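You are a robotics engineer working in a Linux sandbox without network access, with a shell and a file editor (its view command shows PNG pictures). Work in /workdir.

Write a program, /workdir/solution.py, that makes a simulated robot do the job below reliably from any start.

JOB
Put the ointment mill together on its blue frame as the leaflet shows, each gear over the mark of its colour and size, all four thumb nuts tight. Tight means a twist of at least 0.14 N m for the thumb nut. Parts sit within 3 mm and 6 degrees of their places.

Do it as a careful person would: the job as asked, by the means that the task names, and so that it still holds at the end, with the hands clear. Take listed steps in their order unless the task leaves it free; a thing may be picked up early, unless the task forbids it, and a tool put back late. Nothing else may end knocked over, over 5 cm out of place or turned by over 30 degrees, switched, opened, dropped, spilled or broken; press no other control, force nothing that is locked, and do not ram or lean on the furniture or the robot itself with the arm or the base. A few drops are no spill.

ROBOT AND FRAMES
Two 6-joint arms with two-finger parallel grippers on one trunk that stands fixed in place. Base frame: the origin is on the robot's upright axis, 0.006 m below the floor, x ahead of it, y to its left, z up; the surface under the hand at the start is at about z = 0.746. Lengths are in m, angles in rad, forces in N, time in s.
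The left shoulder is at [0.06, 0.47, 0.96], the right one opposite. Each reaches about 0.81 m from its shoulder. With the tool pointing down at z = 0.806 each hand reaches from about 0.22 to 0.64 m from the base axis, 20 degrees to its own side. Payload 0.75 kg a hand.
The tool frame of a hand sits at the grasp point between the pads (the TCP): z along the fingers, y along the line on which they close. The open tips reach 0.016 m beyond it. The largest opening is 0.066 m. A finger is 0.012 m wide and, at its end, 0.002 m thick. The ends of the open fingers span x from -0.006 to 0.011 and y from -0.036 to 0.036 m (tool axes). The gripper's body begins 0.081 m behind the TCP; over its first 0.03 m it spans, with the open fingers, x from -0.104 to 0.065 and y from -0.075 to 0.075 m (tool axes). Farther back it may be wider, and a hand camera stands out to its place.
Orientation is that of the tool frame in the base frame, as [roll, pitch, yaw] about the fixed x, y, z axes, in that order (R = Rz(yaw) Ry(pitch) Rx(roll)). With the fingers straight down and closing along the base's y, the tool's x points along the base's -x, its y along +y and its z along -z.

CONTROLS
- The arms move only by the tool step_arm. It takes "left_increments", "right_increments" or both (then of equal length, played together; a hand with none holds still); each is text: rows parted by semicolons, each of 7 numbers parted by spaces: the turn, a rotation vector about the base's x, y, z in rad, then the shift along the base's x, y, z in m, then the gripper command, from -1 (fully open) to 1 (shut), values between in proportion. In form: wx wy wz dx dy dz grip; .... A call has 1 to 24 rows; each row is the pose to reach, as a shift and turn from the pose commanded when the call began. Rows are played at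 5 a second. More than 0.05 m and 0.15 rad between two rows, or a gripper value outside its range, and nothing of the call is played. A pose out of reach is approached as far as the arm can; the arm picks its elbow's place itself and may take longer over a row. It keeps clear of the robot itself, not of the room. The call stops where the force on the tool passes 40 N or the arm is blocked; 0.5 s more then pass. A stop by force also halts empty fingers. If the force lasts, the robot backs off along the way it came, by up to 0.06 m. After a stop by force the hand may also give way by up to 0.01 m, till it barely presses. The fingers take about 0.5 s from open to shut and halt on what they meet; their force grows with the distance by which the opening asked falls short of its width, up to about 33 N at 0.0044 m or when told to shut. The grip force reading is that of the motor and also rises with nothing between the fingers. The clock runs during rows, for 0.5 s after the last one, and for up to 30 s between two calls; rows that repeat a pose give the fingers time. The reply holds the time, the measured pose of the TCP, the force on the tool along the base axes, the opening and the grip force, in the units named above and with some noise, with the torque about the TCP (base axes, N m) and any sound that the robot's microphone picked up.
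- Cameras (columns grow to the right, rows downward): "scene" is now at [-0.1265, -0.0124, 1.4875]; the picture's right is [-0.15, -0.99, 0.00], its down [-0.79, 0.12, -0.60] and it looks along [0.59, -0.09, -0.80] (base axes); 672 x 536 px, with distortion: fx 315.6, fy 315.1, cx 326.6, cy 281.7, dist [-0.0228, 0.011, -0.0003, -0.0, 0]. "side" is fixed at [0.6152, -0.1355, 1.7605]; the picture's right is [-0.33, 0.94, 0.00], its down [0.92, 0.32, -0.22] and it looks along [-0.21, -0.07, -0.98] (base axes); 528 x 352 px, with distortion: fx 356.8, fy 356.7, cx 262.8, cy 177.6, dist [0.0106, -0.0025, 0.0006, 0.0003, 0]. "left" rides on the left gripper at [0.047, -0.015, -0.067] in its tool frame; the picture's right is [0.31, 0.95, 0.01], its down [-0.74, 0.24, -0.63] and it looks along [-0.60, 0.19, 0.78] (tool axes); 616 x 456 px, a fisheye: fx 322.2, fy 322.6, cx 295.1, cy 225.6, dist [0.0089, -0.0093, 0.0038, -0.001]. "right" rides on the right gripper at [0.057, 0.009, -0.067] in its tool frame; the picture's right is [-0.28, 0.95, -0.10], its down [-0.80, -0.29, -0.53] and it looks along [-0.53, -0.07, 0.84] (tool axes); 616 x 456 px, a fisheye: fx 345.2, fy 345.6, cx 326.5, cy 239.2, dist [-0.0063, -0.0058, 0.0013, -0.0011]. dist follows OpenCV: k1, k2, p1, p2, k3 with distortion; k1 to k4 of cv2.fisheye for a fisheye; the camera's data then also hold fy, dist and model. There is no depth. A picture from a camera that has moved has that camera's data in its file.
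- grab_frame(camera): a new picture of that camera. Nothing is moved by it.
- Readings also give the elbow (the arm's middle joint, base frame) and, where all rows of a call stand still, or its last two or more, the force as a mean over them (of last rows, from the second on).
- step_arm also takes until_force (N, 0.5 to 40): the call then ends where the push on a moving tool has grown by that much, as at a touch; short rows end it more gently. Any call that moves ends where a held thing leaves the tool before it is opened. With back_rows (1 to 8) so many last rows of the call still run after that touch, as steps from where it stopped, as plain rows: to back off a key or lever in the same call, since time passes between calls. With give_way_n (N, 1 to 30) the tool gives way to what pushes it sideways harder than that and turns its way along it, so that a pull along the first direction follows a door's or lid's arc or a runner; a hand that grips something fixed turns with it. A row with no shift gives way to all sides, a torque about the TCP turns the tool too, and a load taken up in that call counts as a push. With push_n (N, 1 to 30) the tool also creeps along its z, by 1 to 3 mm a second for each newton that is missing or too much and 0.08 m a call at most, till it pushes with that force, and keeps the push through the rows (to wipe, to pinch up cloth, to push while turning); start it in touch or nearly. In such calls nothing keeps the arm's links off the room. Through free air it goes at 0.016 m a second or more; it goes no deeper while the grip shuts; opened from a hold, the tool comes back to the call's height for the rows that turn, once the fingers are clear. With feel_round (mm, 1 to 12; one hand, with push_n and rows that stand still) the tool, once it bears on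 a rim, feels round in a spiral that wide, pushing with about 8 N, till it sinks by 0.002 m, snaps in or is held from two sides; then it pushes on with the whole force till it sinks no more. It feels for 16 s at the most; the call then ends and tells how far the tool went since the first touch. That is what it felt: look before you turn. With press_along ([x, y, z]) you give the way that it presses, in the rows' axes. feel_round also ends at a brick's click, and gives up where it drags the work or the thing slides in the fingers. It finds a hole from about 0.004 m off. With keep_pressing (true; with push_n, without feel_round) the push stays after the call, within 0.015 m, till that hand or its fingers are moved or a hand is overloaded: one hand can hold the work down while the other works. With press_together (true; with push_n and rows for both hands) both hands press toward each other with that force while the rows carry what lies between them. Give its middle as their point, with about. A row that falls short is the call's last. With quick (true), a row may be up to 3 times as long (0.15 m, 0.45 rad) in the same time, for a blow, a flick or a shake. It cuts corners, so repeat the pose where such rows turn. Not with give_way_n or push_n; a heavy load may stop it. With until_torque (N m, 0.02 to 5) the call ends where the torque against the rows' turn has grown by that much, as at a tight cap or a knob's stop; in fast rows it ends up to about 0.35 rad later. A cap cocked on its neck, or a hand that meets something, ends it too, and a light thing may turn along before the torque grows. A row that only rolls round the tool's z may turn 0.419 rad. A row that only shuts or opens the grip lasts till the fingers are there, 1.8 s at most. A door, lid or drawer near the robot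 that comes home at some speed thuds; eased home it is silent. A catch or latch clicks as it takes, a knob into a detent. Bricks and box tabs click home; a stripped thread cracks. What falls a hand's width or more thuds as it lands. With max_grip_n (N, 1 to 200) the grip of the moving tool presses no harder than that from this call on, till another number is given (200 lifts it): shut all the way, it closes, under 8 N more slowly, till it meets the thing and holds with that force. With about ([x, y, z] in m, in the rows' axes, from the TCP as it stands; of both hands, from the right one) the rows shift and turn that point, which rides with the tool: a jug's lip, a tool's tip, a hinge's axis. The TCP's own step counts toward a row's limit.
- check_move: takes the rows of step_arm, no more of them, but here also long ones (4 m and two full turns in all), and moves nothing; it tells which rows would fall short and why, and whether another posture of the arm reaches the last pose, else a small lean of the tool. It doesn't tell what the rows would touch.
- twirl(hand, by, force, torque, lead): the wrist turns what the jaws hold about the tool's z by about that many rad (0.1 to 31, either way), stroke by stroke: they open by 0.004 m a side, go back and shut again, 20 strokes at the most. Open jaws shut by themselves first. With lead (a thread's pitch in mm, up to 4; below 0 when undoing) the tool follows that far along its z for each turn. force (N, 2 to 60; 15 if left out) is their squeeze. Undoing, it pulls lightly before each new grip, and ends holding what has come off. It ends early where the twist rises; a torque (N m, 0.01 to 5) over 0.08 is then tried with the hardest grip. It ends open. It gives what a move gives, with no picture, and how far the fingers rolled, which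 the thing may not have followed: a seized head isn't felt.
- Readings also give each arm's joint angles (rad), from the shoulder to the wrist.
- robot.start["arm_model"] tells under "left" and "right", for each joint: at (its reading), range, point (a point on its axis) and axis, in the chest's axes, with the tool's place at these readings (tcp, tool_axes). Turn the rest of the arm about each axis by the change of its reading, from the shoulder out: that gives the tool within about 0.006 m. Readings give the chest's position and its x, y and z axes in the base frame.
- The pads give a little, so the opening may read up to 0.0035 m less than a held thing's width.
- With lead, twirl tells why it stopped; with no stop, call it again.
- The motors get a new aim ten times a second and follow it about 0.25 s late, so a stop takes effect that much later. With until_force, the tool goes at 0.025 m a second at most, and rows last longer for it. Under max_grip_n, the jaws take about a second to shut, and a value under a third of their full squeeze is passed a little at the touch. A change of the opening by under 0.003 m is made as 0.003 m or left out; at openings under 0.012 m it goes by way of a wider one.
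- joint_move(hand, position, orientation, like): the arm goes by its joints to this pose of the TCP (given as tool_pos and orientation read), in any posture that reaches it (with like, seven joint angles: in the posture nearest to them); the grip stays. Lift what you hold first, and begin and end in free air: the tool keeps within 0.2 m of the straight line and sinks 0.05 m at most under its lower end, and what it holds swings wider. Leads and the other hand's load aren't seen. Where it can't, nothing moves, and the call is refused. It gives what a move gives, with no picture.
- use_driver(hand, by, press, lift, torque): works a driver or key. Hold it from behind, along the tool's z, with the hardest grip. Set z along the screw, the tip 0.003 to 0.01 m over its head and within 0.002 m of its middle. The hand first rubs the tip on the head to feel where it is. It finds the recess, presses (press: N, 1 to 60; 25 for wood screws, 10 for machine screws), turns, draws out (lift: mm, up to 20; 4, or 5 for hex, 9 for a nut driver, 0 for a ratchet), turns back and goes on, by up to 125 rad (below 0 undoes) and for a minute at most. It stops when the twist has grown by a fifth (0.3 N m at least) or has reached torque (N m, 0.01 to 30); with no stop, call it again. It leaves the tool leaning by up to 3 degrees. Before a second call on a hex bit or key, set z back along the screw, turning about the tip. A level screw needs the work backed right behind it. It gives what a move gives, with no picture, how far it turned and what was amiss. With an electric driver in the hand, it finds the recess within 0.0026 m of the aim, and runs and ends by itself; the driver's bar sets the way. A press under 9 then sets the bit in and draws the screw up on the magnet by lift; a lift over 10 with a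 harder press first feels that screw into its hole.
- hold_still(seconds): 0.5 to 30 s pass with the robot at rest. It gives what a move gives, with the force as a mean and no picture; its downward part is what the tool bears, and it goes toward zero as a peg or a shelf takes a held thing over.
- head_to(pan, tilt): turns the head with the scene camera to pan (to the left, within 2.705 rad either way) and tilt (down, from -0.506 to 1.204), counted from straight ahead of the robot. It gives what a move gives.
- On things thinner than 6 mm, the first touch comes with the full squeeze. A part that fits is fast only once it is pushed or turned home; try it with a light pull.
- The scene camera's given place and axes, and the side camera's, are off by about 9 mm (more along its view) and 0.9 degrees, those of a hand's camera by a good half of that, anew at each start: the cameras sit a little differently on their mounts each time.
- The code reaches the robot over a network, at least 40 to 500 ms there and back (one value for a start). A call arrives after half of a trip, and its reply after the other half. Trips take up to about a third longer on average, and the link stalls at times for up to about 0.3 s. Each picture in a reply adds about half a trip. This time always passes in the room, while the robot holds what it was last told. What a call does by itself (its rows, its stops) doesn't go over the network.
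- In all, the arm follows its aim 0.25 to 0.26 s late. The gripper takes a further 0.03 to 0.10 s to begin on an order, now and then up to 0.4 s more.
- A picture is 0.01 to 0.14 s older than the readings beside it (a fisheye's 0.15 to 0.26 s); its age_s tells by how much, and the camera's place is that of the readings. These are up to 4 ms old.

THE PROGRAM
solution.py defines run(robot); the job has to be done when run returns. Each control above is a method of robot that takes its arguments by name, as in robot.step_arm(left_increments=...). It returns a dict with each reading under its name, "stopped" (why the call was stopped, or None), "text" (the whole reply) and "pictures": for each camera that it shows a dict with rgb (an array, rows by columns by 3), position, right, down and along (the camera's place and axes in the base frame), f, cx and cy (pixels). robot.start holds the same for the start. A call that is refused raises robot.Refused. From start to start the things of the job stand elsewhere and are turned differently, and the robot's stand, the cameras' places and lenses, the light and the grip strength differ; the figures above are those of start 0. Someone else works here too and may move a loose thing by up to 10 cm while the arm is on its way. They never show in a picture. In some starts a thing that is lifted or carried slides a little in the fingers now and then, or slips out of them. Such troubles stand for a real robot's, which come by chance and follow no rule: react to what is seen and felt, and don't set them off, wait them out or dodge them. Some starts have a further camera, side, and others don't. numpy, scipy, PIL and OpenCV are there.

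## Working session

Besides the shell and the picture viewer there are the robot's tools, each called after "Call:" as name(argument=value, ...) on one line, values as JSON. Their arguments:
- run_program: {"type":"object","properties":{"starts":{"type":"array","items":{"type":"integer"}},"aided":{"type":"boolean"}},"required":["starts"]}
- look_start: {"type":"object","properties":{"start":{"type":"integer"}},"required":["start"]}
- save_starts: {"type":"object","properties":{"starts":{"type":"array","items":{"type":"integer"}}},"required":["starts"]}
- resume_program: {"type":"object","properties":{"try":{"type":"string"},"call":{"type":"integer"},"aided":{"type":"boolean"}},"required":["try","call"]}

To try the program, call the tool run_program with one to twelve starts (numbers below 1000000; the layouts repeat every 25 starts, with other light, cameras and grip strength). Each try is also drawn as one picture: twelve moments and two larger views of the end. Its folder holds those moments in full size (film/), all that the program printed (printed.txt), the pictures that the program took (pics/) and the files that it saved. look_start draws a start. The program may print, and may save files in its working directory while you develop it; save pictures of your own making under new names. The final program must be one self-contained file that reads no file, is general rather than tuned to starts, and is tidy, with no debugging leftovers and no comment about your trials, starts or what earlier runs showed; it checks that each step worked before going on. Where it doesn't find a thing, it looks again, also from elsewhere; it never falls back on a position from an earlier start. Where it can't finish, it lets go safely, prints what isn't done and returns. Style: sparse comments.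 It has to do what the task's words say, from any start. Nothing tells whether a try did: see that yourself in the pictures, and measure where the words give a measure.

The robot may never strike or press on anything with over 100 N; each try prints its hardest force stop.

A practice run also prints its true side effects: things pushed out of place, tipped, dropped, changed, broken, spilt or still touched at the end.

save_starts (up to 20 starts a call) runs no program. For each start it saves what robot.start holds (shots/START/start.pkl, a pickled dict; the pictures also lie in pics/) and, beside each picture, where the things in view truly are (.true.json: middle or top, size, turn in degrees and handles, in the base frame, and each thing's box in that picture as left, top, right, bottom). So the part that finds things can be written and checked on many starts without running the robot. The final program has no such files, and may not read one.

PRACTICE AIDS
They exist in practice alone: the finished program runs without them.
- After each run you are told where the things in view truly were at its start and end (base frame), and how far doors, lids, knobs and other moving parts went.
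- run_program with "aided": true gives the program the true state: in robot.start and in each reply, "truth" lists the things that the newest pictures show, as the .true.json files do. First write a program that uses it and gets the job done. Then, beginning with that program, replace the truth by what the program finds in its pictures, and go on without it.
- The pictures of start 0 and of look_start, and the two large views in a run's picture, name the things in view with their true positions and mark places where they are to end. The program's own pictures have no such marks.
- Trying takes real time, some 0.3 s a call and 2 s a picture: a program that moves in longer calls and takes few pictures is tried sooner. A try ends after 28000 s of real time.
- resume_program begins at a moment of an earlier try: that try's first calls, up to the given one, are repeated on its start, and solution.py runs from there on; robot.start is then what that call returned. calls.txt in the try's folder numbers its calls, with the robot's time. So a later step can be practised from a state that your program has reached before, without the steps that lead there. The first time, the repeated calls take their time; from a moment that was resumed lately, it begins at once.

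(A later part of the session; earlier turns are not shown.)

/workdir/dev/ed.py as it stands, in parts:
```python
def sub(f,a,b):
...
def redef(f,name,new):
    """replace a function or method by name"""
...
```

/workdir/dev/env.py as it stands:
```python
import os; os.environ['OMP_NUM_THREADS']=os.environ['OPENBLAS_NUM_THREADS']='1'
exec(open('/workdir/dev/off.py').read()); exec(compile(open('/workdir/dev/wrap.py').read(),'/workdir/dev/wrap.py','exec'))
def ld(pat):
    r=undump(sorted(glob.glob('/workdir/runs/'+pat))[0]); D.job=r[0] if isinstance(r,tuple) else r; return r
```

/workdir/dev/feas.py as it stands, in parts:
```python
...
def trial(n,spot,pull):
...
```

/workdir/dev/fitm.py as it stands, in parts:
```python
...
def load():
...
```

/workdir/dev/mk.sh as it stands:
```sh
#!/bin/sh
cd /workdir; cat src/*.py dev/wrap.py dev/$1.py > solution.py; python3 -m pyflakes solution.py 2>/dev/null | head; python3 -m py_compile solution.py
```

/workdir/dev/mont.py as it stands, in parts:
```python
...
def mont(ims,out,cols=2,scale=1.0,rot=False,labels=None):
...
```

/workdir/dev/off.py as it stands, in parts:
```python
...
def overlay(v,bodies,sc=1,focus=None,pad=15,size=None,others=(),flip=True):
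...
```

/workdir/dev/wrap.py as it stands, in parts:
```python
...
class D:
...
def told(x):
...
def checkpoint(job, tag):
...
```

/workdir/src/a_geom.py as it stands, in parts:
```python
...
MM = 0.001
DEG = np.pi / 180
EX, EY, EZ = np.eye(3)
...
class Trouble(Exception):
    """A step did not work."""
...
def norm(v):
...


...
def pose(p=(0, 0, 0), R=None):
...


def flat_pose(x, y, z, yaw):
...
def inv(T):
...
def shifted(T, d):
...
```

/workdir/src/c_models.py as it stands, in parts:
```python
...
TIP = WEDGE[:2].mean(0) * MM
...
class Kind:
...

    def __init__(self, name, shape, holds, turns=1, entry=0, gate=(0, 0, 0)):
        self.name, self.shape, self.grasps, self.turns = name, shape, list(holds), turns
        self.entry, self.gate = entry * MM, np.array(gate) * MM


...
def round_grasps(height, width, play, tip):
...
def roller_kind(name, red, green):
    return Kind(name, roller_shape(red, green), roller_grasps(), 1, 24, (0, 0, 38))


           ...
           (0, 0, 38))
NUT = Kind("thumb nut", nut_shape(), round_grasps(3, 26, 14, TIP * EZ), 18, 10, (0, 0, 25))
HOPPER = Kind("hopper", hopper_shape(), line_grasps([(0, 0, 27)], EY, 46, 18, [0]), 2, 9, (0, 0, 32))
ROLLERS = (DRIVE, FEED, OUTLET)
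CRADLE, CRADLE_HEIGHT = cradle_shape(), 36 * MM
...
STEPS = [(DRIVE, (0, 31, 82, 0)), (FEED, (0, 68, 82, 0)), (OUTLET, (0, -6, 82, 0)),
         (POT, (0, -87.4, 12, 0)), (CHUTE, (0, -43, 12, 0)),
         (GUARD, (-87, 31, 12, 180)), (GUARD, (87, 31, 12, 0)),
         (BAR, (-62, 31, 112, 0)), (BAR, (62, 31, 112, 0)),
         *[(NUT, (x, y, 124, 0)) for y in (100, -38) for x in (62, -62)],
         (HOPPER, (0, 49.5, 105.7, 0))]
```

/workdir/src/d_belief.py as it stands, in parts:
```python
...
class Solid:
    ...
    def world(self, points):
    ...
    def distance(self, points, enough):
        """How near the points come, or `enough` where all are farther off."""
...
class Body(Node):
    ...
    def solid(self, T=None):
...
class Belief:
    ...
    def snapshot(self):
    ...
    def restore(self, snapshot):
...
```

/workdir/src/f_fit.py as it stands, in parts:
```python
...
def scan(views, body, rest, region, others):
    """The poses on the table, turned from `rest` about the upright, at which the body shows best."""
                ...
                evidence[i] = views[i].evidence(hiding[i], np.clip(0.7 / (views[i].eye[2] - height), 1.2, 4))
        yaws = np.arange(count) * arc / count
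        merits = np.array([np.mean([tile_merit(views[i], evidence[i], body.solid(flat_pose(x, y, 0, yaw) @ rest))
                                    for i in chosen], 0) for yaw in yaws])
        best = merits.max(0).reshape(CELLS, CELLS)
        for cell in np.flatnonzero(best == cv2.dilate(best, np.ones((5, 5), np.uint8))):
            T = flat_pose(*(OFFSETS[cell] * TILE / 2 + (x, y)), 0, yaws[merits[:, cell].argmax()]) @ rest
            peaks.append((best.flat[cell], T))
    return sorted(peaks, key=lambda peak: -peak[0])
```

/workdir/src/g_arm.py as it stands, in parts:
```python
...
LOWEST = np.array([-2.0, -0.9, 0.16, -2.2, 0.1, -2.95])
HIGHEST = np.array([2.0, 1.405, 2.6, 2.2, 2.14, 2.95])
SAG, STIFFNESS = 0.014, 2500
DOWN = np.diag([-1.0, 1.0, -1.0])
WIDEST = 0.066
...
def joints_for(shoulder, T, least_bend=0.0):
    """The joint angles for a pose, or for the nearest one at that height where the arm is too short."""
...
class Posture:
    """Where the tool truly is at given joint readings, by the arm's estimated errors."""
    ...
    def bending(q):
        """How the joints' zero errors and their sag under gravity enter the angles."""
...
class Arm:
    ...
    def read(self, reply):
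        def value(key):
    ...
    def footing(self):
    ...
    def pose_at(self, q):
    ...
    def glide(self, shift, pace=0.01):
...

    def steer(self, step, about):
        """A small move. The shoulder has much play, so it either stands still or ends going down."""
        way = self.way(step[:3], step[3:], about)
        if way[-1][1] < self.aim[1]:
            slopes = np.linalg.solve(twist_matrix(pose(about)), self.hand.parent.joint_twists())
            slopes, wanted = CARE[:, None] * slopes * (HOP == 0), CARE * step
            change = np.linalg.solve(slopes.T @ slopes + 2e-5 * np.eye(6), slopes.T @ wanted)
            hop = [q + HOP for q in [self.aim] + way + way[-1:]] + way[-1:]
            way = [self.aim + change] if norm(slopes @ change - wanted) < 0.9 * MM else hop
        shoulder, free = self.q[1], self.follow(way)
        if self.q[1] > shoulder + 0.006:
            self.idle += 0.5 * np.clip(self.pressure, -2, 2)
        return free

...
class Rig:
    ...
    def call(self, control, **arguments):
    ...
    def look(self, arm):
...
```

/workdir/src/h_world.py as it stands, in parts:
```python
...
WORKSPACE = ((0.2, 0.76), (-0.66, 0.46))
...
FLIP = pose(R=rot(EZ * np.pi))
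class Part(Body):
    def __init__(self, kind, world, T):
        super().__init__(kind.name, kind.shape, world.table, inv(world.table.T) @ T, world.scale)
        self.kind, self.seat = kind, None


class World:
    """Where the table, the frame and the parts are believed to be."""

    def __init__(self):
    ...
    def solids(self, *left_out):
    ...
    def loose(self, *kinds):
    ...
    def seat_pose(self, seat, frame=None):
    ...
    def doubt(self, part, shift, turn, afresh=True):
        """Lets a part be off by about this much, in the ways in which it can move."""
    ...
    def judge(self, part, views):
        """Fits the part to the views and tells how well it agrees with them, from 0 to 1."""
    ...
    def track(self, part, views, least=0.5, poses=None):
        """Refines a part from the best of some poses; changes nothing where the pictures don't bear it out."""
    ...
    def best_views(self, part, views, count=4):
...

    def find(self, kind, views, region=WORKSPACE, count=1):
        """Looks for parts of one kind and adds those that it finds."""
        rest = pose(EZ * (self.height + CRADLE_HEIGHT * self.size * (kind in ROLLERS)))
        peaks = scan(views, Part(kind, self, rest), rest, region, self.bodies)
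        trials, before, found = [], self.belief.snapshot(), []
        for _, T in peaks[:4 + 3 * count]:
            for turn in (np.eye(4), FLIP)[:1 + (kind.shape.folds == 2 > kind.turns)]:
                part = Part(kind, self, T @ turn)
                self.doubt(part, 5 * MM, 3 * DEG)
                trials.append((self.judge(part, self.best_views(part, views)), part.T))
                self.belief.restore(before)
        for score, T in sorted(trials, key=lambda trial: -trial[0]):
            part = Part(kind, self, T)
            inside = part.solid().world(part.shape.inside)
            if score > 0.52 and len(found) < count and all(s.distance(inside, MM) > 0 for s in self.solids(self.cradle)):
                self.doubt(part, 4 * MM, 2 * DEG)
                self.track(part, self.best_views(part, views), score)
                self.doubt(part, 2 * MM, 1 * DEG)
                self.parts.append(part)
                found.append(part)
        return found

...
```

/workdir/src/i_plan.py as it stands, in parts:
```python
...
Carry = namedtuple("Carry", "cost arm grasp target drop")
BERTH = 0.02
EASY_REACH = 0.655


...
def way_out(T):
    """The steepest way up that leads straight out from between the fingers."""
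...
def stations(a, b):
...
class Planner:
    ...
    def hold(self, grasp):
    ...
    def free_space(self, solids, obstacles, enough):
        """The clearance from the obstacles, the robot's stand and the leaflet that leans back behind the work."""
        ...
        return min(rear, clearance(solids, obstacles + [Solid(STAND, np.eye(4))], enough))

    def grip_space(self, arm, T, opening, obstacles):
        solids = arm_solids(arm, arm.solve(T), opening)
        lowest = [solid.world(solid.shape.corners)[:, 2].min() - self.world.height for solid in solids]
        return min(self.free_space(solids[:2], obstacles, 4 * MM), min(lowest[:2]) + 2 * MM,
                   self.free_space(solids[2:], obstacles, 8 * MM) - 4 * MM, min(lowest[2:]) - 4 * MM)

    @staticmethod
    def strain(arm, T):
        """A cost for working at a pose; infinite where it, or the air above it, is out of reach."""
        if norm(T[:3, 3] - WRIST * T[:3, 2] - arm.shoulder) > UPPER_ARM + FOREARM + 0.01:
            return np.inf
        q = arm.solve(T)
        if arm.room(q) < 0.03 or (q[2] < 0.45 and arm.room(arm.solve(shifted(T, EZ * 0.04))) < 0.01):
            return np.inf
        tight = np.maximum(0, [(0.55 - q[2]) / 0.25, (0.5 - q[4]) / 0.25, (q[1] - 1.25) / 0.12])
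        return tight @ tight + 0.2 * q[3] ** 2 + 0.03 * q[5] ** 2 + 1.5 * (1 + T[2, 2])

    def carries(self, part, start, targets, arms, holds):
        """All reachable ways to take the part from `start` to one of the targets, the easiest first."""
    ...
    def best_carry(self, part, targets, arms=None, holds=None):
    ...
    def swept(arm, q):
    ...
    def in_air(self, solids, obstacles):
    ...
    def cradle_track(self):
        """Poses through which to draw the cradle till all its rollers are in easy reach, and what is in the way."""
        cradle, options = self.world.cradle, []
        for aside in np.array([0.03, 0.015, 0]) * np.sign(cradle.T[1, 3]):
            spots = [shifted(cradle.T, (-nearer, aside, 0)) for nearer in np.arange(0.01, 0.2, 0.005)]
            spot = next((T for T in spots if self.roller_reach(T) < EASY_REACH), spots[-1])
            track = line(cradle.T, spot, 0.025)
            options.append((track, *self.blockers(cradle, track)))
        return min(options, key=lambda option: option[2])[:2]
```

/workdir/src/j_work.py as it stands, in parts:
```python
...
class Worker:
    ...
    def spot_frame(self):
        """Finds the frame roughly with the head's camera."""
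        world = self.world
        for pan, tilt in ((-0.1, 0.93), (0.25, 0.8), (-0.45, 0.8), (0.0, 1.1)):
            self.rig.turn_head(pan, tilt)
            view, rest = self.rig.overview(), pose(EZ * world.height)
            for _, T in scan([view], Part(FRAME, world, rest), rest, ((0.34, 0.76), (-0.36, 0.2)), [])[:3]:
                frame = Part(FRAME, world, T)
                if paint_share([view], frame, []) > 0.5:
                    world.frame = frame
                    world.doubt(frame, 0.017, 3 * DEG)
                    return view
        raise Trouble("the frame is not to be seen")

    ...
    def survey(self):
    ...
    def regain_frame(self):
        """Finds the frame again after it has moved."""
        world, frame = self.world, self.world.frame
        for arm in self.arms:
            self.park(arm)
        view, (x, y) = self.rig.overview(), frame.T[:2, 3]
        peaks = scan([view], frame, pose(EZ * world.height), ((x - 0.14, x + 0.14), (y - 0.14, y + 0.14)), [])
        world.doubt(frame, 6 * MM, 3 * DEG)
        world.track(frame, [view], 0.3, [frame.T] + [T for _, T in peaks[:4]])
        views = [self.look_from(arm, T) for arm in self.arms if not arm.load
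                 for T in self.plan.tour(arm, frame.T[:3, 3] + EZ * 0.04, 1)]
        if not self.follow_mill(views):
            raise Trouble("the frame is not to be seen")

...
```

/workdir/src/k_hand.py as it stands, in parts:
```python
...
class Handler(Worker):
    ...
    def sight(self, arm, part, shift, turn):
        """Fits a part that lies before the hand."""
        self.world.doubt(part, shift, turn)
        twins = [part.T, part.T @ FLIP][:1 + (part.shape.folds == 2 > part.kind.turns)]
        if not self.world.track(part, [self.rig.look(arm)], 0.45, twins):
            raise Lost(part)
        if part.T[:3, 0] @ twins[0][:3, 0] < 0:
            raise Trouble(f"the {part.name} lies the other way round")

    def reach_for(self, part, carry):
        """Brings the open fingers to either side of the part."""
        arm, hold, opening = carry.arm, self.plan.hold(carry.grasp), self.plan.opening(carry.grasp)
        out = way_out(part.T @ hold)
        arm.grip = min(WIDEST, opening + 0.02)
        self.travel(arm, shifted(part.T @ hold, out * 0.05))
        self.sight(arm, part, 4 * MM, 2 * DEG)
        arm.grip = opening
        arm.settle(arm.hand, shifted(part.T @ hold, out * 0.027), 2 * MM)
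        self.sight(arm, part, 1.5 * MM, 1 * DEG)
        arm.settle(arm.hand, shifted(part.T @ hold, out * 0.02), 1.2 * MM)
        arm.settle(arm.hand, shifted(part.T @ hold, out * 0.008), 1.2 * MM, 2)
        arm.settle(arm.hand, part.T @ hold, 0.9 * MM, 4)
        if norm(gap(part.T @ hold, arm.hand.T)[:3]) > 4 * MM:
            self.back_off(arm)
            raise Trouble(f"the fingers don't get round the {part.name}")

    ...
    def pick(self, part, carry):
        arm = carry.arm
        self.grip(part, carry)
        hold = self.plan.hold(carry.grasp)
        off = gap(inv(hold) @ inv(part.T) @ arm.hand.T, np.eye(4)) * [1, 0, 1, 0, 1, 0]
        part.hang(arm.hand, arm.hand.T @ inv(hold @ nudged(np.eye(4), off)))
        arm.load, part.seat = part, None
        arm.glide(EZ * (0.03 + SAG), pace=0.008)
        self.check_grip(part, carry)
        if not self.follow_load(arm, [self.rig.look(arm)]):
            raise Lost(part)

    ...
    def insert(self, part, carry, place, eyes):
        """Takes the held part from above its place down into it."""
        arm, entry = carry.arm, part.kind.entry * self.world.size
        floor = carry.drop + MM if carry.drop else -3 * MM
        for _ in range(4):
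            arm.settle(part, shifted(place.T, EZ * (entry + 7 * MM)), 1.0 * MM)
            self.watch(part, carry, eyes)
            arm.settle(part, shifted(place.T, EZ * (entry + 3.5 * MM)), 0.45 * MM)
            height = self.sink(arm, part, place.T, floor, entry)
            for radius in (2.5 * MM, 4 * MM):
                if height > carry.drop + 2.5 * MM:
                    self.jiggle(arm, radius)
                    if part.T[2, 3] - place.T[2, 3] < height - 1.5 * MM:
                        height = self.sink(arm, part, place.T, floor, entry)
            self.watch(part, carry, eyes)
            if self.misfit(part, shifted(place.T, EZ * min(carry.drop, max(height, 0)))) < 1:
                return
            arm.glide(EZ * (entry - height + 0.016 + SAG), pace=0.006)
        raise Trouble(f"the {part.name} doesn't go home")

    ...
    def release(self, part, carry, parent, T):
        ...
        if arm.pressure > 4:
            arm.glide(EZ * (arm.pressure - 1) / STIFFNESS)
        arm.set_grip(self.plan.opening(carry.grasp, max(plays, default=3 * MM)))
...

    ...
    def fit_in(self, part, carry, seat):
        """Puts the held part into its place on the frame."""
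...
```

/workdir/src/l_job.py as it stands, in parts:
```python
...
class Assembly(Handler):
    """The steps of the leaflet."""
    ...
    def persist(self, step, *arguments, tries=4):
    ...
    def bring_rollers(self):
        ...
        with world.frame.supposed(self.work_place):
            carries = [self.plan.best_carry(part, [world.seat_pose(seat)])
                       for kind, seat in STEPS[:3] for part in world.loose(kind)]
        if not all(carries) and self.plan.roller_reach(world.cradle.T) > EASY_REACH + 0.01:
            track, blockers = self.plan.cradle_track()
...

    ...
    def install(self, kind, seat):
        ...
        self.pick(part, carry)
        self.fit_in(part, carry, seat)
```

```bash
cd /workdir && cat > tmp/t.py <<'EOF'
exec(open('/workdir/dev/env.py').read())
job,a,k=ld('012_start13/st/005*_find*'); w=job.world; kind,views=a[:2]; print(kind.name,k)
rest=pose(EZ*w.height)
peaks=scan(views,Part(kind,w,rest),rest,WORKSPACE,w.bodies)
before=w.belief.snapshot()
for m,T in peaks[:16]:
    part=Part(kind,w,T); w.doubt(part,5*MM,3*DEG); D.shares=[]; s=w.judge(part,w.best_views(part,views)); print('%.2f'%m,told(T),'%.2f'%s,told(part.T),D.shares); w.belief.restore(before)
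ims=[]
for x,y,yaw in ((.602,-.19,-87),(.585,-.264,-90)):
    part=Part(kind,w,flat_pose(x+.0013,y-.003,w.height,yaw*DEG)); w.doubt(part,2*MM,1*DEG); vs=w.best_views(part,views); D.shares=[]; print(w.judge(part,vs),D.shares,told(part.T))
    ims+=[overlay(v,[part],focus=part,size=(300,300)) for v in vs]
mont(ims,'/workdir/tmp/m.png',4)
EOF
python3 tmp/t.py; grep -h "=find" runs/01[12]*/log.txt | grep -o "\(find [a-z ]*\)\?vs truth \[[^]]*\]" | awk -F'[][]' '{split($2,a," "); if (a[1]^2+a[2]^2>40) print}'
```

```text
clamp bar {'count': 2}
0.38 [ 585.  -265.   743.4]@92 0.76 [ 586.8 -266.2  743.3]@90 ['0.77/782', 'p0.94']
0.32 [ 620.  -265.   743.4]@92 0.48 [ 620.2 -266.2  743.4]@90 ['0.48/809', 'p0.95']
0.30 [ 530.  -265.   743.4]@88 0.55 [ 538.3 -266.   743.3]@89 ['0.56/689', 'p0.98']
0.28 [ 670.  -265.   743.4]@92 0.36 [ 669.6 -266.2  743.4]@90 ['0.37/819', 'p0.95']
0.27 [300.  320.  743.4]@88 0.32 [301.9 319.6 743.4]@90 ['0.33/627', 'p1.00']
0.27 [355.  320.  743.4]@92 0.31 [359.7 319.4 743.4]@90 ['0.31/694', 'p1.00']
0.27 [ 620.  -265.   743.4]@92 0.48 [ 620.2 -266.2  743.4]@90 ['0.48/809', 'p0.95']
0.27 [355.  320.  743.4]@92 0.31 [359.7 319.4 743.4]@90 ['0.31/694', 'p1.00']
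0.26 [300.  320.  743.4]@88 0.32 [301.9 319.6 743.4]@90 ['0.33/627', 'p1.00']
0.26 [395.  320.  743.4]@92 0.32 [397.9 319.5 743.4]@90 ['0.33/707', 'p1.00']
0.26 [395.  320.  743.4]@92 0.32 [397.9 319.5 743.4]@90 ['0.33/707', 'p1.00']
0.26 [330.  320.  743.4]@88 0.30 [332.1 319.6 743.4]@90 ['0.30/667', 'p1.00']
0.25 [ 605.  -195.   743.4]@92 0.71 [ 603.4 -192.9  743.3]@93 ['0.72/695', 'p1.00']
0.25 [485.  320.  743.4]@88 0.31 [486.5 319.3 743.4]@90 ['0.32/589', 'p1.00']
0.25 [720.   75.  743.4]@0 0.44 [715.8  75.  743.4]@-2 ['0.45/697', 'p1.00']
0.25 [245.  445.  743.4]@19 0.16 [246.7 441.2 743.4]@21 ['0.17/527', 'p0.95']
0.7518128524589557 ['0.76/684', 'p1.00'] [ 603.3 -192.8  743.3]@-87
0.8033140757869836 ['0.81/767', 'p0.91'] [ 586.8 -266.5  743.4]@-90
find guard vs truth [-6.1 -2.  -0.5]
vs truth [6.3 4.5 0.6]
find chute vs truth [5.9 3.5 0.5]
find hopper vs truth [8.5 5.7 1.1]
vs truth [5.2 3.9 0.3]
```

View /workdir/tmp/m.png

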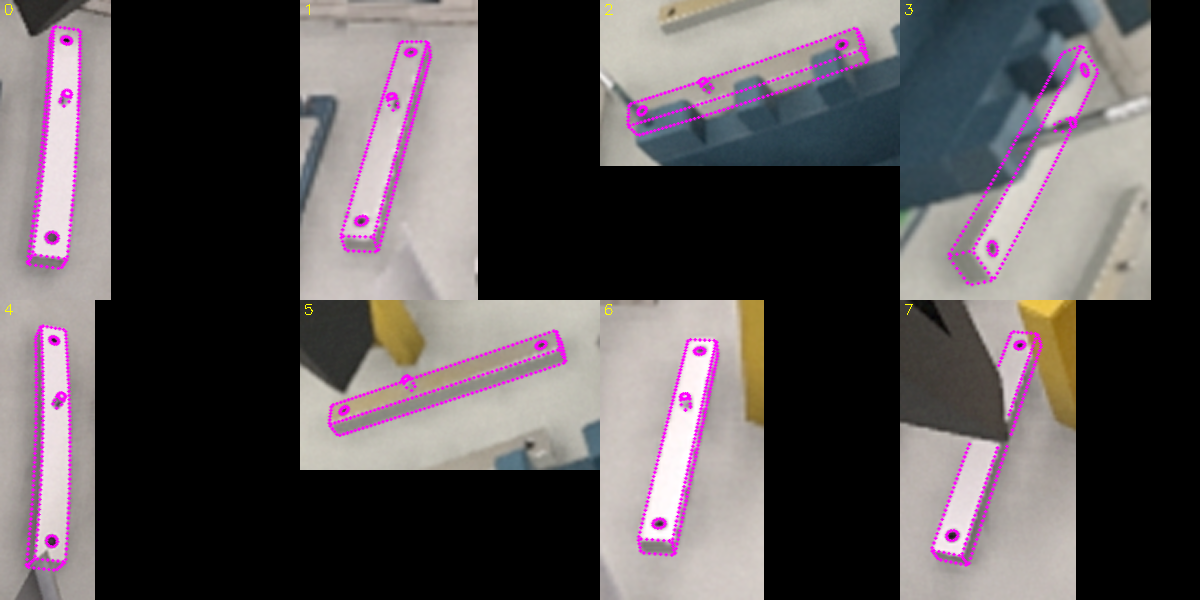

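```bash
cd /workdir && cat > tmp/e.py <<'EOF'
exec(open('/workdir/dev/ed.py').read())
sub('f_fit.py','''    return sorted(peaks, key=lambda peak: -peak[0])
''','''    poses = []
    for _, T in sorted(peaks, key=lambda peak: -peak[0])[:80]:
        if all(norm(T[:2, 3] - known[:2, 3]) > 0.018 for known in poses):
            poses.append(T)
    return poses
''')
sub('j_work.py','for _, T in scan([view], Part','for T in scan([view], Part')
sub('j_work.py','[frame.T] + [T for _, T in peaks[:4]]','[frame.T] + peaks[:4]')
sub('h_world.py','''        self.kind, self.seat = kind, None
''','''        self.kind, self.seat = kind, None

    def twins(self):
        """Its pose, and the one that it may be mistaken for."""
        return [self.T, self.T @ FLIP][:1 + (self.shape.folds == 2 > self.kind.turns)]
''')
redef('h_world.py','find','''
    def find(self, kind, views, region=WORKSPACE, count=1):
        """Looks for parts of one kind and adds those that it finds."""
        rest = pose(EZ * (self.height + CRADLE_HEIGHT * self.size * (kind in ROLLERS)))
        trials, before, found = [], self.belief.snapshot(), []
        for T in scan(views, Part(kind, self, rest), rest, region, self.bodies)[:10 + 6 * count]:
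            if len(trials) < 3 + 2 * count or sum(score > 0.62 for score, _ in trials) < count:
                part = Part(kind, self, T)
                self.doubt(part, 5 * MM, 3 * DEG)
                trials.append((self.track(part, self.best_views(part, views), 0.52, part.twins()), part.T))
                self.belief.restore(before)
        for score, T in sorted(trials, key=lambda trial: -trial[0]):
            part = Part(kind, self, T)
            inside = part.solid().world(part.shape.inside)
            if score and len(found) < count and all(s.distance(inside, MM) > 0 for s in self.solids(self.cradle)):
                self.parts.append(part)
                found.append(part)
        return found
''')
sub('k_hand.py','''        twins = [part.T, part.T @ FLIP][:1 + (part.shape.folds == 2 > part.kind.turns)]
''','''        twins = part.twins()
''')
sub('g_arm.py','SAG, STIFFNESS = 0.014, 2500\n','STIFFNESS, DRAG = 220, 7.5\n')
redef('g_arm.py','solve','''
    def solve(self, T, bend=LOWEST[2]):
        errors = self.errors.value[:10]
        true = joints_for(self.shoulder, inv(self.footing()) @ T @ inv(self.hand.offset.value), bend + errors[2])
        return true - Posture.bending(true - Posture.bending(true) @ errors) @ errors

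    def give(self, T):
        """How far a newton moves the hand up or down at this pose."""
        return norm(T[:2, 3] - self.shoulder[:2]) ** 2 / STIFFNESS

    def sag(self, T):
        """How far the rising hand trails its aim."""
        return (DRAG + (self.load.kind.weight if self.load else 0)) * self.give(T) + 2 * MM
''')
sub('g_arm.py','''    def steer(self''','''    def rise(self, shift):
        return self.glide(shift + EZ * (self.sag(self.hand.T) - (self.aimed - self.hand.T)[2, 3]), 0.009)

    def steer(self''')
sub('c_models.py','''entry=0, gate=(0, 0, 0)):
        self.name, self.shape, self.grasps, self.turns = name, shape, list(holds), turns''','''entry=0, gate=(0, 0, 0), weight=1.0):
        self.name, self.shape, self.grasps, self.turns, self.weight = name, shape, list(holds), turns, weight''')
sub('c_models.py','1, 24, (0, 0, 38))','1, 24, (0, 0, 38), 6.0)')
redef('k_hand.py','back_off','''
    @staticmethod
    def back_off(arm):
        arm.rise(way_out(arm.hand.T) * 0.04)
''')
sub('k_hand.py','arm.glide(EZ * (0.03 + SAG), pace=0.008)','arm.rise(EZ * 0.025)')
sub('k_hand.py','arm.glide(EZ * (entry - height + 0.016 + SAG), pace=0.006)','arm.rise(EZ * (entry - height + 0.012))')
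sub('k_hand.py','EZ * (arm.pressure - 1) / STIFFNESS','EZ * (arm.pressure - 3) * arm.give(arm.hand.T)')
sub('i_plan.py','BERTH = 0.02\nEASY_REACH = 0.655\n','BERTH, LEVEL = 0.02, 0.015\nEASY_REACH, EASY_BEND = 0.635, 0.95\n')
redef('i_plan.py','route','''
    def ascent(self, arm, T, obstacles):
        """Postures at each level above a pose. A stretched arm draws in as it rises, where it has room to."""
        way = [arm.solve(T)]
        for level in range(1, 21):
            above = shifted(arm.pose_at(way[-1]), EZ * LEVEL)
            way.append(arm.solve(above))
            if level > 1 and way[-1][2] < EASY_BEND:
                drawn = arm.solve(above, min(EASY_BEND, way[-2][2] + 0.05))
                if self.free_space(self.swept(arm, drawn), obstacles, 0.01) >= 0.01:
                    way[-1] = drawn
        return way

    def route(self, arm, goal):
        """Postures that lead up, over whatever stands between, and down to just above the goal."""
        obstacles, ends = self.world.solids(arm.load), (arm.hand.T, goal)
        up, down = (self.ascent(arm, T, obstacles) for T in ends)
        for height in min(T[2, 3] for T in ends) + np.arange(20) * LEVEL:
            i, j = (int(np.ceil(max(0, height - T[2, 3]) / LEVEL)) for T in ends)
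            if all(self.in_air(self.swept(arm, q), obstacles) for q in stations(up[i], down[j])):
                break
        way = [(arm.pose_at(q), q[2]) for q in up[i:0:-2][::-1] + down[j:j + 1] + down[j:0:-2] + down[:1] * 2]
        return [arm.solve(shifted(T, EZ * arm.sag(T)), np.clip(bend, LOWEST[2], EASY_BEND)) for T, bend in way]
''')
sub('i_plan.py','(0.55 - q[2]) / 0.25','(0.8 - q[2]) / 0.25')
sub('i_plan.py','np.array([0.03, 0.015, 0])','np.array([0.04, 0.02, 0])')
sub('l_job.py','''            carries = [self.plan.best_carry(part, [world.seat_pose(seat)])
                       for kind, seat in STEPS[:3] for part in world.loose(kind)]
        if not all(carries) and''','''            carries = {part: self.plan.best_carry(part, [world.seat_pose(seat)])
                       for kind, seat in STEPS[:3] for part in world.loose(kind)}
        easy = all(carry and carry.arm.solve(part.T @ self.plan.hold(carry.grasp))[2] > 0.62
                   for part, carry in carries.items())
        if not easy and''')
EOF
python3 tmp/e.py; grep -n SAG src/*; dev/mk.sh s1; (timeout 550 python3 dev/fake.py "[16,3,24,0,9,10,12,8]" > tmp/a.txt 2>&1 &  timeout 550 python3 dev/fake.py "[1,6,11,13,23,14,17,22]" > tmp/b.txt 2>&1; wait); cat tmp/a.txt tmp/b.txt; grep -h " pick " tmp/fake{16,8}.txt | awk '{$1="";$2="";$3="";print}' | paste - - - -
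```

```text
16 [6, 6] [310. -90. 740.]@-90 [] [310. -90. 740.]@-90 [-100.   40.] [] sim 569 cpu 29
3 [6, 6] [310. -50. 735.]@-90 ['pot'] [310. -50. 735.]@-90 [-85.  40.] [] sim 557 cpu 32
24 [6, 6] [310. -50. 730.]@-90 ['chute', 'pot'] [310. -50. 730.]@-90 [-80.  40.] [] sim 571 cpu 35
0 [6, 6] [ 310. -130.  746.]@-90 ['pot'] [310. -90. 746.]@-90 [-25.  40.] [] sim 578 cpu 37
9 [6, 6] [ 310. -110.  740.]@-90 ['pot', 'thumb nut', 'thumb nut'] [ 310. -110.  740.]@-90 [-10.  40.] [] sim 569 cpu 40
10 [6, 6] [310. -90. 748.]@-90 ['pot', 'thumb nut', 'thumb nut'] [310. -50. 748.]@-90 [-10.  40.] [] sim 549 cpu 39
12 [6, 6] [310. -90. 749.]@-90 ['pot'] [310. -90. 749.]@-90 [-25.  40.] [] sim 525 cpu 32
8 [6, 6] [310. -30. 744.]@-90 [] [310. -30. 744.]@-90 [0. 0.] [] sim 468 cpu 29
1 [6, 6] [310. -30. 737.]@-90 ['pot', 'thumb nut', 'thumb nut'] [310. -30. 737.]@-90 [-80.  40.] [] sim 584 cpu 36
6 [6, 6] [310. -90. 740.]@-90 ['chute', 'pot'] [310. -70. 740.]@-90 [-75.  40.] [] sim 583 cpu 35
11 [6, 6] [310. -30. 730.]@-90 ['pot'] [310. -10. 730.]@-90 [-50.  40.] [] sim 576 cpu 35
13 [6, 6] [310. -30. 743.]@-90 ['pot'] [310. -30. 743.]@-90 [-35.  40.] [] sim 525 cpu 31
23 [6, 6] [310.  10. 732.]@-90 ['pot'] [310.  10. 732.]@-90 [0. 0.] [] sim 513 cpu 33
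14 [6, 6] [310. -10. 743.]@-90 ['pot'] [310. -10. 743.]@-90 [0. 0.] [] sim 489 cpu 32
17 [6, 6] [310. -30. 740.]@-90 ['pot', 'thumb nut'] [310. -30. 740.]@-90 [-10.  40.] [] sim 557 cpu 37
22 [6, 6] [310. -10. 747.]@-90 ['pot'] [310. -10. 747.]@-90 [-25.  40.] [] sim 511 cpu 32
   pot <left c0.0 lean0 drop0>	   thumb nut <left c0.0 lean0 drop0>	   thumb nut <left c0.1 lean10 drop0>	   drive roller <left c0.9 lean24 drop0>
   feed roller <left c4.8 lean31 drop14>	   outlet roller <left c1.8 lean36 drop4>	   pot <left c0.5 lean10 drop0>	   chute <right c0.4 lean20 drop0>
   guard <right c0.1 lean8 drop0>	   guard <right c0.1 lean0 drop0>	   clamp bar <right c1.3 lean0 drop0>	   clamp bar <right c1.3 lean0 drop0>
   thumb nut <left c2.1 lean40 drop0>	   thumb nut <left c0.4 lean20 drop0>	   thumb nut <left c0.6 lean30 drop0>	   thumb nut <left c0.3 lean20 drop0>
   hopper <right c0.0 lean0 drop0>	   drive roller <left c0.7 lean24 drop0>	   feed roller <left c3.4 lean24 drop14>	   outlet roller <left c1.4 lean43 drop0>
   pot <left c0.0 lean0 drop0>	   chute <right c0.4 lean20 drop0>	   guard <right c0.7 lean32 drop0>	   guard <right c0.1 lean8 drop0>
   clamp bar <right c1.3 lean16 drop0>	   clamp bar <right c1.4 lean16 drop0>	   thumb nut <left c0.8 lean30 drop0>	   thumb nut <left c0.1 lean10 drop0>
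   thumb nut <left c0.4 lean20 drop0>	   thumb nut <left c0.4 lean20 drop0>	   hopper <right c0.0 lean0 drop0>	
```

```bash
cd /workdir && cat > tmp/e.py <<'EOF'
exec(open('/workdir/dev/ed.py').read())
sub('c_models.py','round_grasps(3, 26, 14, TIP * EZ), 18, 10, (0, 0, 25))','round_grasps(3, 26, 14, TIP * EZ), 18, 1, (0, 0, 16))')
sub('c_models.py','(NUT, (x, y, 124, 0))','(NUT, (x, y, 133, 0))')
sub('l_job.py','''        self.fit_in(part, carry, seat)
''','''        self.fit_in(part, carry, seat)
        return part

    def tighten(self, nut):
        carry = self.plan.best_carry(nut, [nut.T], holds=[grasp for grasp in NUT.grasps if grasp.R[2, 2] < -0.999])
        if not carry:
            raise Trouble("a thumb nut is out of reach")
        arm = carry.arm
        self.reach_for(nut, carry)
        for _ in range(3):
            reply = self.rig.call("twirl", hand=arm.name, by=31, force=15, torque=0.2, lead=1.0)
            arm.aim, arm.grip = arm.q, arm.opening
            self.rig.look(arm)
            if "twist" in reply["text"]:
                break
        self.back_off(arm)
        self.rig.look(arm)
''')
EOF
python3 tmp/e.py; cat > dev/s1.py <<'EOF'
def scenario(robot):
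    D.job = job = Assembly(robot)
    job.survey(); checkpoint(job, 'survey')
    job.persist(job.bring_rollers, tries=3); job.persist(job.bring_frame, tries=3); checkpoint(job, 'frame')
    for i, (kind, seat) in enumerate(STEPS[:10]):
        part = job.persist(job.install, kind, seat, tries=2); checkpoint(job, 'step%d' % i)
    job.tighten(part)
EOF
dev/mk.sh s1
```

```text
(no output)
```

Call:
run_program(starts=[14,22,8,13], aided=true)

```text
start 14: the program ran to its end; ended at 1280 s after 883 calls; force stops 2, the hardest at 40 N; side effects: none; picture: runs/013_start14/film.png
truly, at the start (base frame, m): mill frame middle [0.516, -0.033, 0.809], turned -108.0 degrees; drive roller middle [0.621, 0.218, 0.782], turned -86.0 degrees; feed roller middle [0.497, 0.217, 0.782], turned -86.0 degrees; outlet roller middle [0.56, 0.207, 0.784], turned -86.0 degrees; clamp bar middle [0.519, -0.182, 0.753], turned -96.0 degrees; gear guard middle [0.53, -0.301, 0.803], turned -93.0 degrees; clamp bar middle [0.548, -0.24, 0.753], turned -96.0 degrees; gear guard middle [0.501, -0.369, 0.803], turned 79.0 degrees; hopper middle [0.309, -0.268, 0.764], turned -69.0 degrees; outlet chute middle [0.358, -0.158, 0.779], turned -8.0 degrees; catch pot middle [0.326, 0.034, 0.759], turned -137.0 degrees; thumb nut middle [0.327, 0.244, 0.751], turned -134.0 degrees; thumb nut middle [0.428, 0.306, 0.751], turned 150.0 degrees; thumb nut middle [0.305, 0.176, 0.751], turned -156.0 degrees; thumb nut middle [0.362, 0.173, 0.751], turned 146.0 degrees; epidermis block middle [0.361, -0.383, 0.752], turned -150.0 degrees
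truly, at the end (base frame, m): mill frame middle [0.309, -0.011, 0.809], turned -91.0 degrees; drive roller middle [0.339, -0.012, 0.828], turned -91.0 degrees; feed roller middle [0.376, -0.004, 0.828], turned -91.0 degrees; outlet roller middle [0.302, -0.019, 0.83], turned -91.0 degrees; clamp bar middle [0.338, -0.072, 0.864], turned -91.0 degrees; gear guard middle [0.337, -0.098, 0.815], turned -91.0 degrees; clamp bar middle [0.342, 0.05, 0.864], turned -91.0 degrees; gear guard middle [0.342, 0.075, 0.815], turned 89.0 degrees; hopper middle [0.309, -0.268, 0.764], turned -69.0 degrees; outlet chute middle [0.261, -0.009, 0.791], turned -92.0 degrees; catch pot middle [0.222, -0.008, 0.771], turned -29.0 degrees; thumb nut middle [0.327, 0.244, 0.751], turned -134.0 degrees; thumb nut middle [0.407, -0.075, 0.879], turned -171.0 degrees; thumb nut middle [0.305, 0.176, 0.751], turned -156.0 degrees; thumb nut middle [0.362, 0.173, 0.751], turned 146.0 degrees; epidermis block middle [0.361, -0.383, 0.752], turned -150.0 degrees
calls 883 wall 1829 cpu 142

start 22: the program ran to its end; ended at 325 s after 206 calls; force stops 3, the hardest at 40 N; side effects: om drive is still touched; picture: runs/013_start22/film.png
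truly, at the start (base frame, m): mill frame middle [0.471, -0.08, 0.809], turned -90.0 degrees; drive roller middle [0.65, 0.142, 0.784], turned -101.0 degrees; feed roller middle [0.537, 0.171, 0.784], turned -101.0 degrees; outlet roller middle [0.591, 0.146, 0.786], turned -101.0 degrees; clamp bar middle [0.59, -0.246, 0.757], turned -83.0 degrees; gear guard middle [0.556, -0.365, 0.803], turned -92.0 degrees; clamp bar middle [0.552, -0.309, 0.757], turned -91.0 degrees; gear guard middle [0.587, -0.415, 0.803], turned 79.0 degrees; hopper middle [0.387, -0.363, 0.766], turned -118.0 degrees; outlet chute middle [0.411, -0.24, 0.781], turned -17.0 degrees; catch pot middle [0.386, 0.079, 0.762], turned -90.0 degrees; thumb nut middle [0.349, 0.198, 0.754], turned 157.0 degrees; thumb nut middle [0.436, 0.218, 0.754], turned 169.0 degrees; thumb nut middle [0.44, 0.121, 0.754], turned -161.0 degrees; thumb nut middle [0.401, 0.184, 0.754], turned 158.0 degrees; roller cradle middle [0.593, 0.153, 0.76], turned -101.0 degrees
truly, at the end (base frame, m): mill frame middle [0.304, -0.014, 0.809], turned -93.0 degrees; drive roller middle [0.594, 0.182, 0.831], turned -105.0 degrees; feed roller middle [0.506, 0.208, 0.784], turned -104.0 degrees; outlet roller middle [0.558, 0.179, 0.786], turned -104.0 degrees; clamp bar middle [0.59, -0.246, 0.757], turned -83.0 degrees; gear guard middle [0.556, -0.365, 0.803], turned -92.0 degrees; clamp bar middle [0.552, -0.309, 0.757], turned -91.0 degrees; gear guard middle [0.587, -0.415, 0.803], turned 79.0 degrees; hopper middle [0.387, -0.363, 0.766], turned -118.0 degrees; outlet chute middle [0.411, -0.24, 0.781], turned -17.0 degrees; catch pot middle [0.28, 0.188, 0.762], turned -110.0 degrees; thumb nut middle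 [0.349, 0.198, 0.754], turned 157.0 degrees; thumb nut middle [0.436, 0.218, 0.754], turned 169.0 degrees; thumb nut middle [0.44, 0.121, 0.754], turned -161.0 degrees; thumb nut middle [0.401, 0.184, 0.754], turned 158.0 degrees; roller cradle middle [0.56, 0.186, 0.76], turned -104.0 degrees
ame} arm was stopped on its way")
<run_path>.Trouble: the left arm was stopped on its way

calls 206 wall 433 cpu 85

start 8: the program ran to its end; ended at 380 s after 197 calls; force stops 1, the hardest at 40 N; side effects: om drive is still touched; picture: runs/013_start8/film.png
truly, at the start (base frame, m): mill frame middle [0.483, -0.031, 0.811], turned -98.0 degrees; drive roller middle [0.649, 0.214, 0.784], turned -92.0 degrees; feed roller middle [0.525, 0.225, 0.783], turned -92.0 degrees; outlet roller middle [0.587, 0.208, 0.786], turned -92.0 degrees; clamp bar middle [0.602, -0.177, 0.754], turned -86.0 degrees; gear guard middle [0.608, -0.284, 0.804], turned -76.0 degrees; clamp bar middle [0.59, -0.224, 0.754], turned -85.0 degrees; gear guard middle [0.693, -0.355, 0.804], turned 82.0 degrees; hopper middle [0.428, -0.301, 0.765], turned -123.0 degrees; outlet chute middle [0.451, -0.199, 0.78], turned 4.0 degrees; catch pot middle [0.427, 0.135, 0.76], turned -55.0 degrees; thumb nut middle [0.355, 0.286, 0.752], turned -156.0 degrees; thumb nut middle [0.358, 0.174, 0.752], turned 169.0 degrees; thumb nut middle [0.321, 0.119, 0.752], turned 175.0 degrees; thumb nut middle [0.415, 0.239, 0.752], turned -151.0 degrees; epidermis block middle [0.403, -0.434, 0.752], turned -59.0 degrees
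truly, at the end (base frame, m): mill frame middle [0.315, -0.027, 0.811], turned -91.0 degrees; drive roller middle [0.625, 0.223, 0.797], turned -92.0 degrees; feed roller middle [0.524, 0.226, 0.783], turned -91.0 degrees; outlet roller middle [0.585, 0.209, 0.786], turned -91.0 degrees; clamp bar middle [0.602, -0.177, 0.754], turned -86.0 degrees; gear guard middle [0.608, -0.284, 0.804], turned -76.0 degrees; clamp bar middle [0.59, -0.224, 0.754], turned -85.0 degrees; gear guard middle [0.693, -0.355, 0.804], turned 82.0 degrees; hopper middle [0.428, -0.301, 0.765], turned -123.0 degrees; outlet chute middle [0.451, -0.199, 0.78], turned 4.0 degrees; catch pot middle [0.427, 0.135, 0.76], turned -55.0 degrees; thumb nut middle [0.355, 0.286, 0.752], turned -156.0 degrees; thumb nut middle [0.358, 0.174, 0.752], turned 169.0 degrees; thumb nut middle [0.321, 0.119, 0.752], turned 175.0 degrees; thumb nut middle [0.415, 0.239, 0.752], turned -151.0 degrees; roller cradle middle [0.586, 0.217, 0.758], turned -91.0 degrees
ame} arm was stopped on its way")
<run_path>.Trouble: the left arm was stopped on its way

calls 197 wall 491 cpu 113

start 13: the program ran to its end; ended at 772 s after 515 calls; force stops 1, the hardest at 40 N; side effects: om chute is still touched; picture: runs/013_start13/film.png
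truly, at the start (base frame, m): mill frame middle [0.512, -0.063, 0.806], turned -87.0 degrees; drive roller middle [0.652, 0.131, 0.781], turned -106.0 degrees; feed roller middle [0.541, 0.17, 0.78], turned -105.0 degrees; outlet roller middle [0.594, 0.14, 0.783], turned -106.0 degrees; clamp bar middle [0.602, -0.19, 0.753], turned -87.0 degrees; gear guard middle [0.672, -0.335, 0.8], turned -113.0 degrees; clamp bar middle [0.585, -0.264, 0.753], turned -90.0 degrees; gear guard middle [0.622, -0.39, 0.8], turned 73.0 degrees; hopper middle [0.396, -0.36, 0.763], turned -78.0 degrees; outlet chute middle [0.438, -0.24, 0.778], turned -21.0 degrees; catch pot middle [0.319, 0.083, 0.758], turned -122.0 degrees; thumb nut middle [0.293, 0.13, 0.751], turned 174.0 degrees; thumb nut middle [0.332, 0.199, 0.751], turned 168.0 degrees; thumb nut middle [0.371, 0.132, 0.751], turned -163.0 degrees; thumb nut middle [0.443, 0.097, 0.751], turned 176.0 degrees; epidermis block middle [0.462, -0.456, 0.752], turned -85.0 degrees
truly, at the end (base frame, m): mill frame middle [0.31, -0.031, 0.806], turned -91.0 degrees; drive roller middle [0.339, -0.033, 0.824], turned -91.0 degrees; feed roller middle [0.374, -0.025, 0.824], turned -91.0 degrees; outlet roller middle [0.304, -0.038, 0.826], turned -91.0 degrees; clamp bar middle [0.602, -0.19, 0.753], turned -87.0 degrees; gear guard middle [0.672, -0.335, 0.8], turned -113.0 degrees; clamp bar middle [0.585, -0.264, 0.753], turned -90.0 degrees; gear guard middle [0.622, -0.39, 0.8], turned 73.0 degrees; hopper middle [0.396, -0.36, 0.763], turned -78.0 degrees; outlet chute middle [0.264, -0.03, 0.789], turned -91.0 degrees; catch pot middle [0.228, -0.029, 0.769], turned -13.0 degrees; thumb nut middle [0.293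, 0.13, 0.751], turned 174.0 degrees; thumb nut middle [0.332, 0.199, 0.751], turned 168.0 degrees; thumb nut middle [0.371, 0.132, 0.751], turned -163.0 degrees; thumb nut middle [0.443, 0.097, 0.751], turned 176.0 degrees; roller cradle middle [0.588, 0.153, 0.757], turned -107.0 degrees
, line 1854, in watch
    raise Lost(part)
<run_path>.Lost: the chute is not where it was

calls 515 wall 989 cpu 148
```

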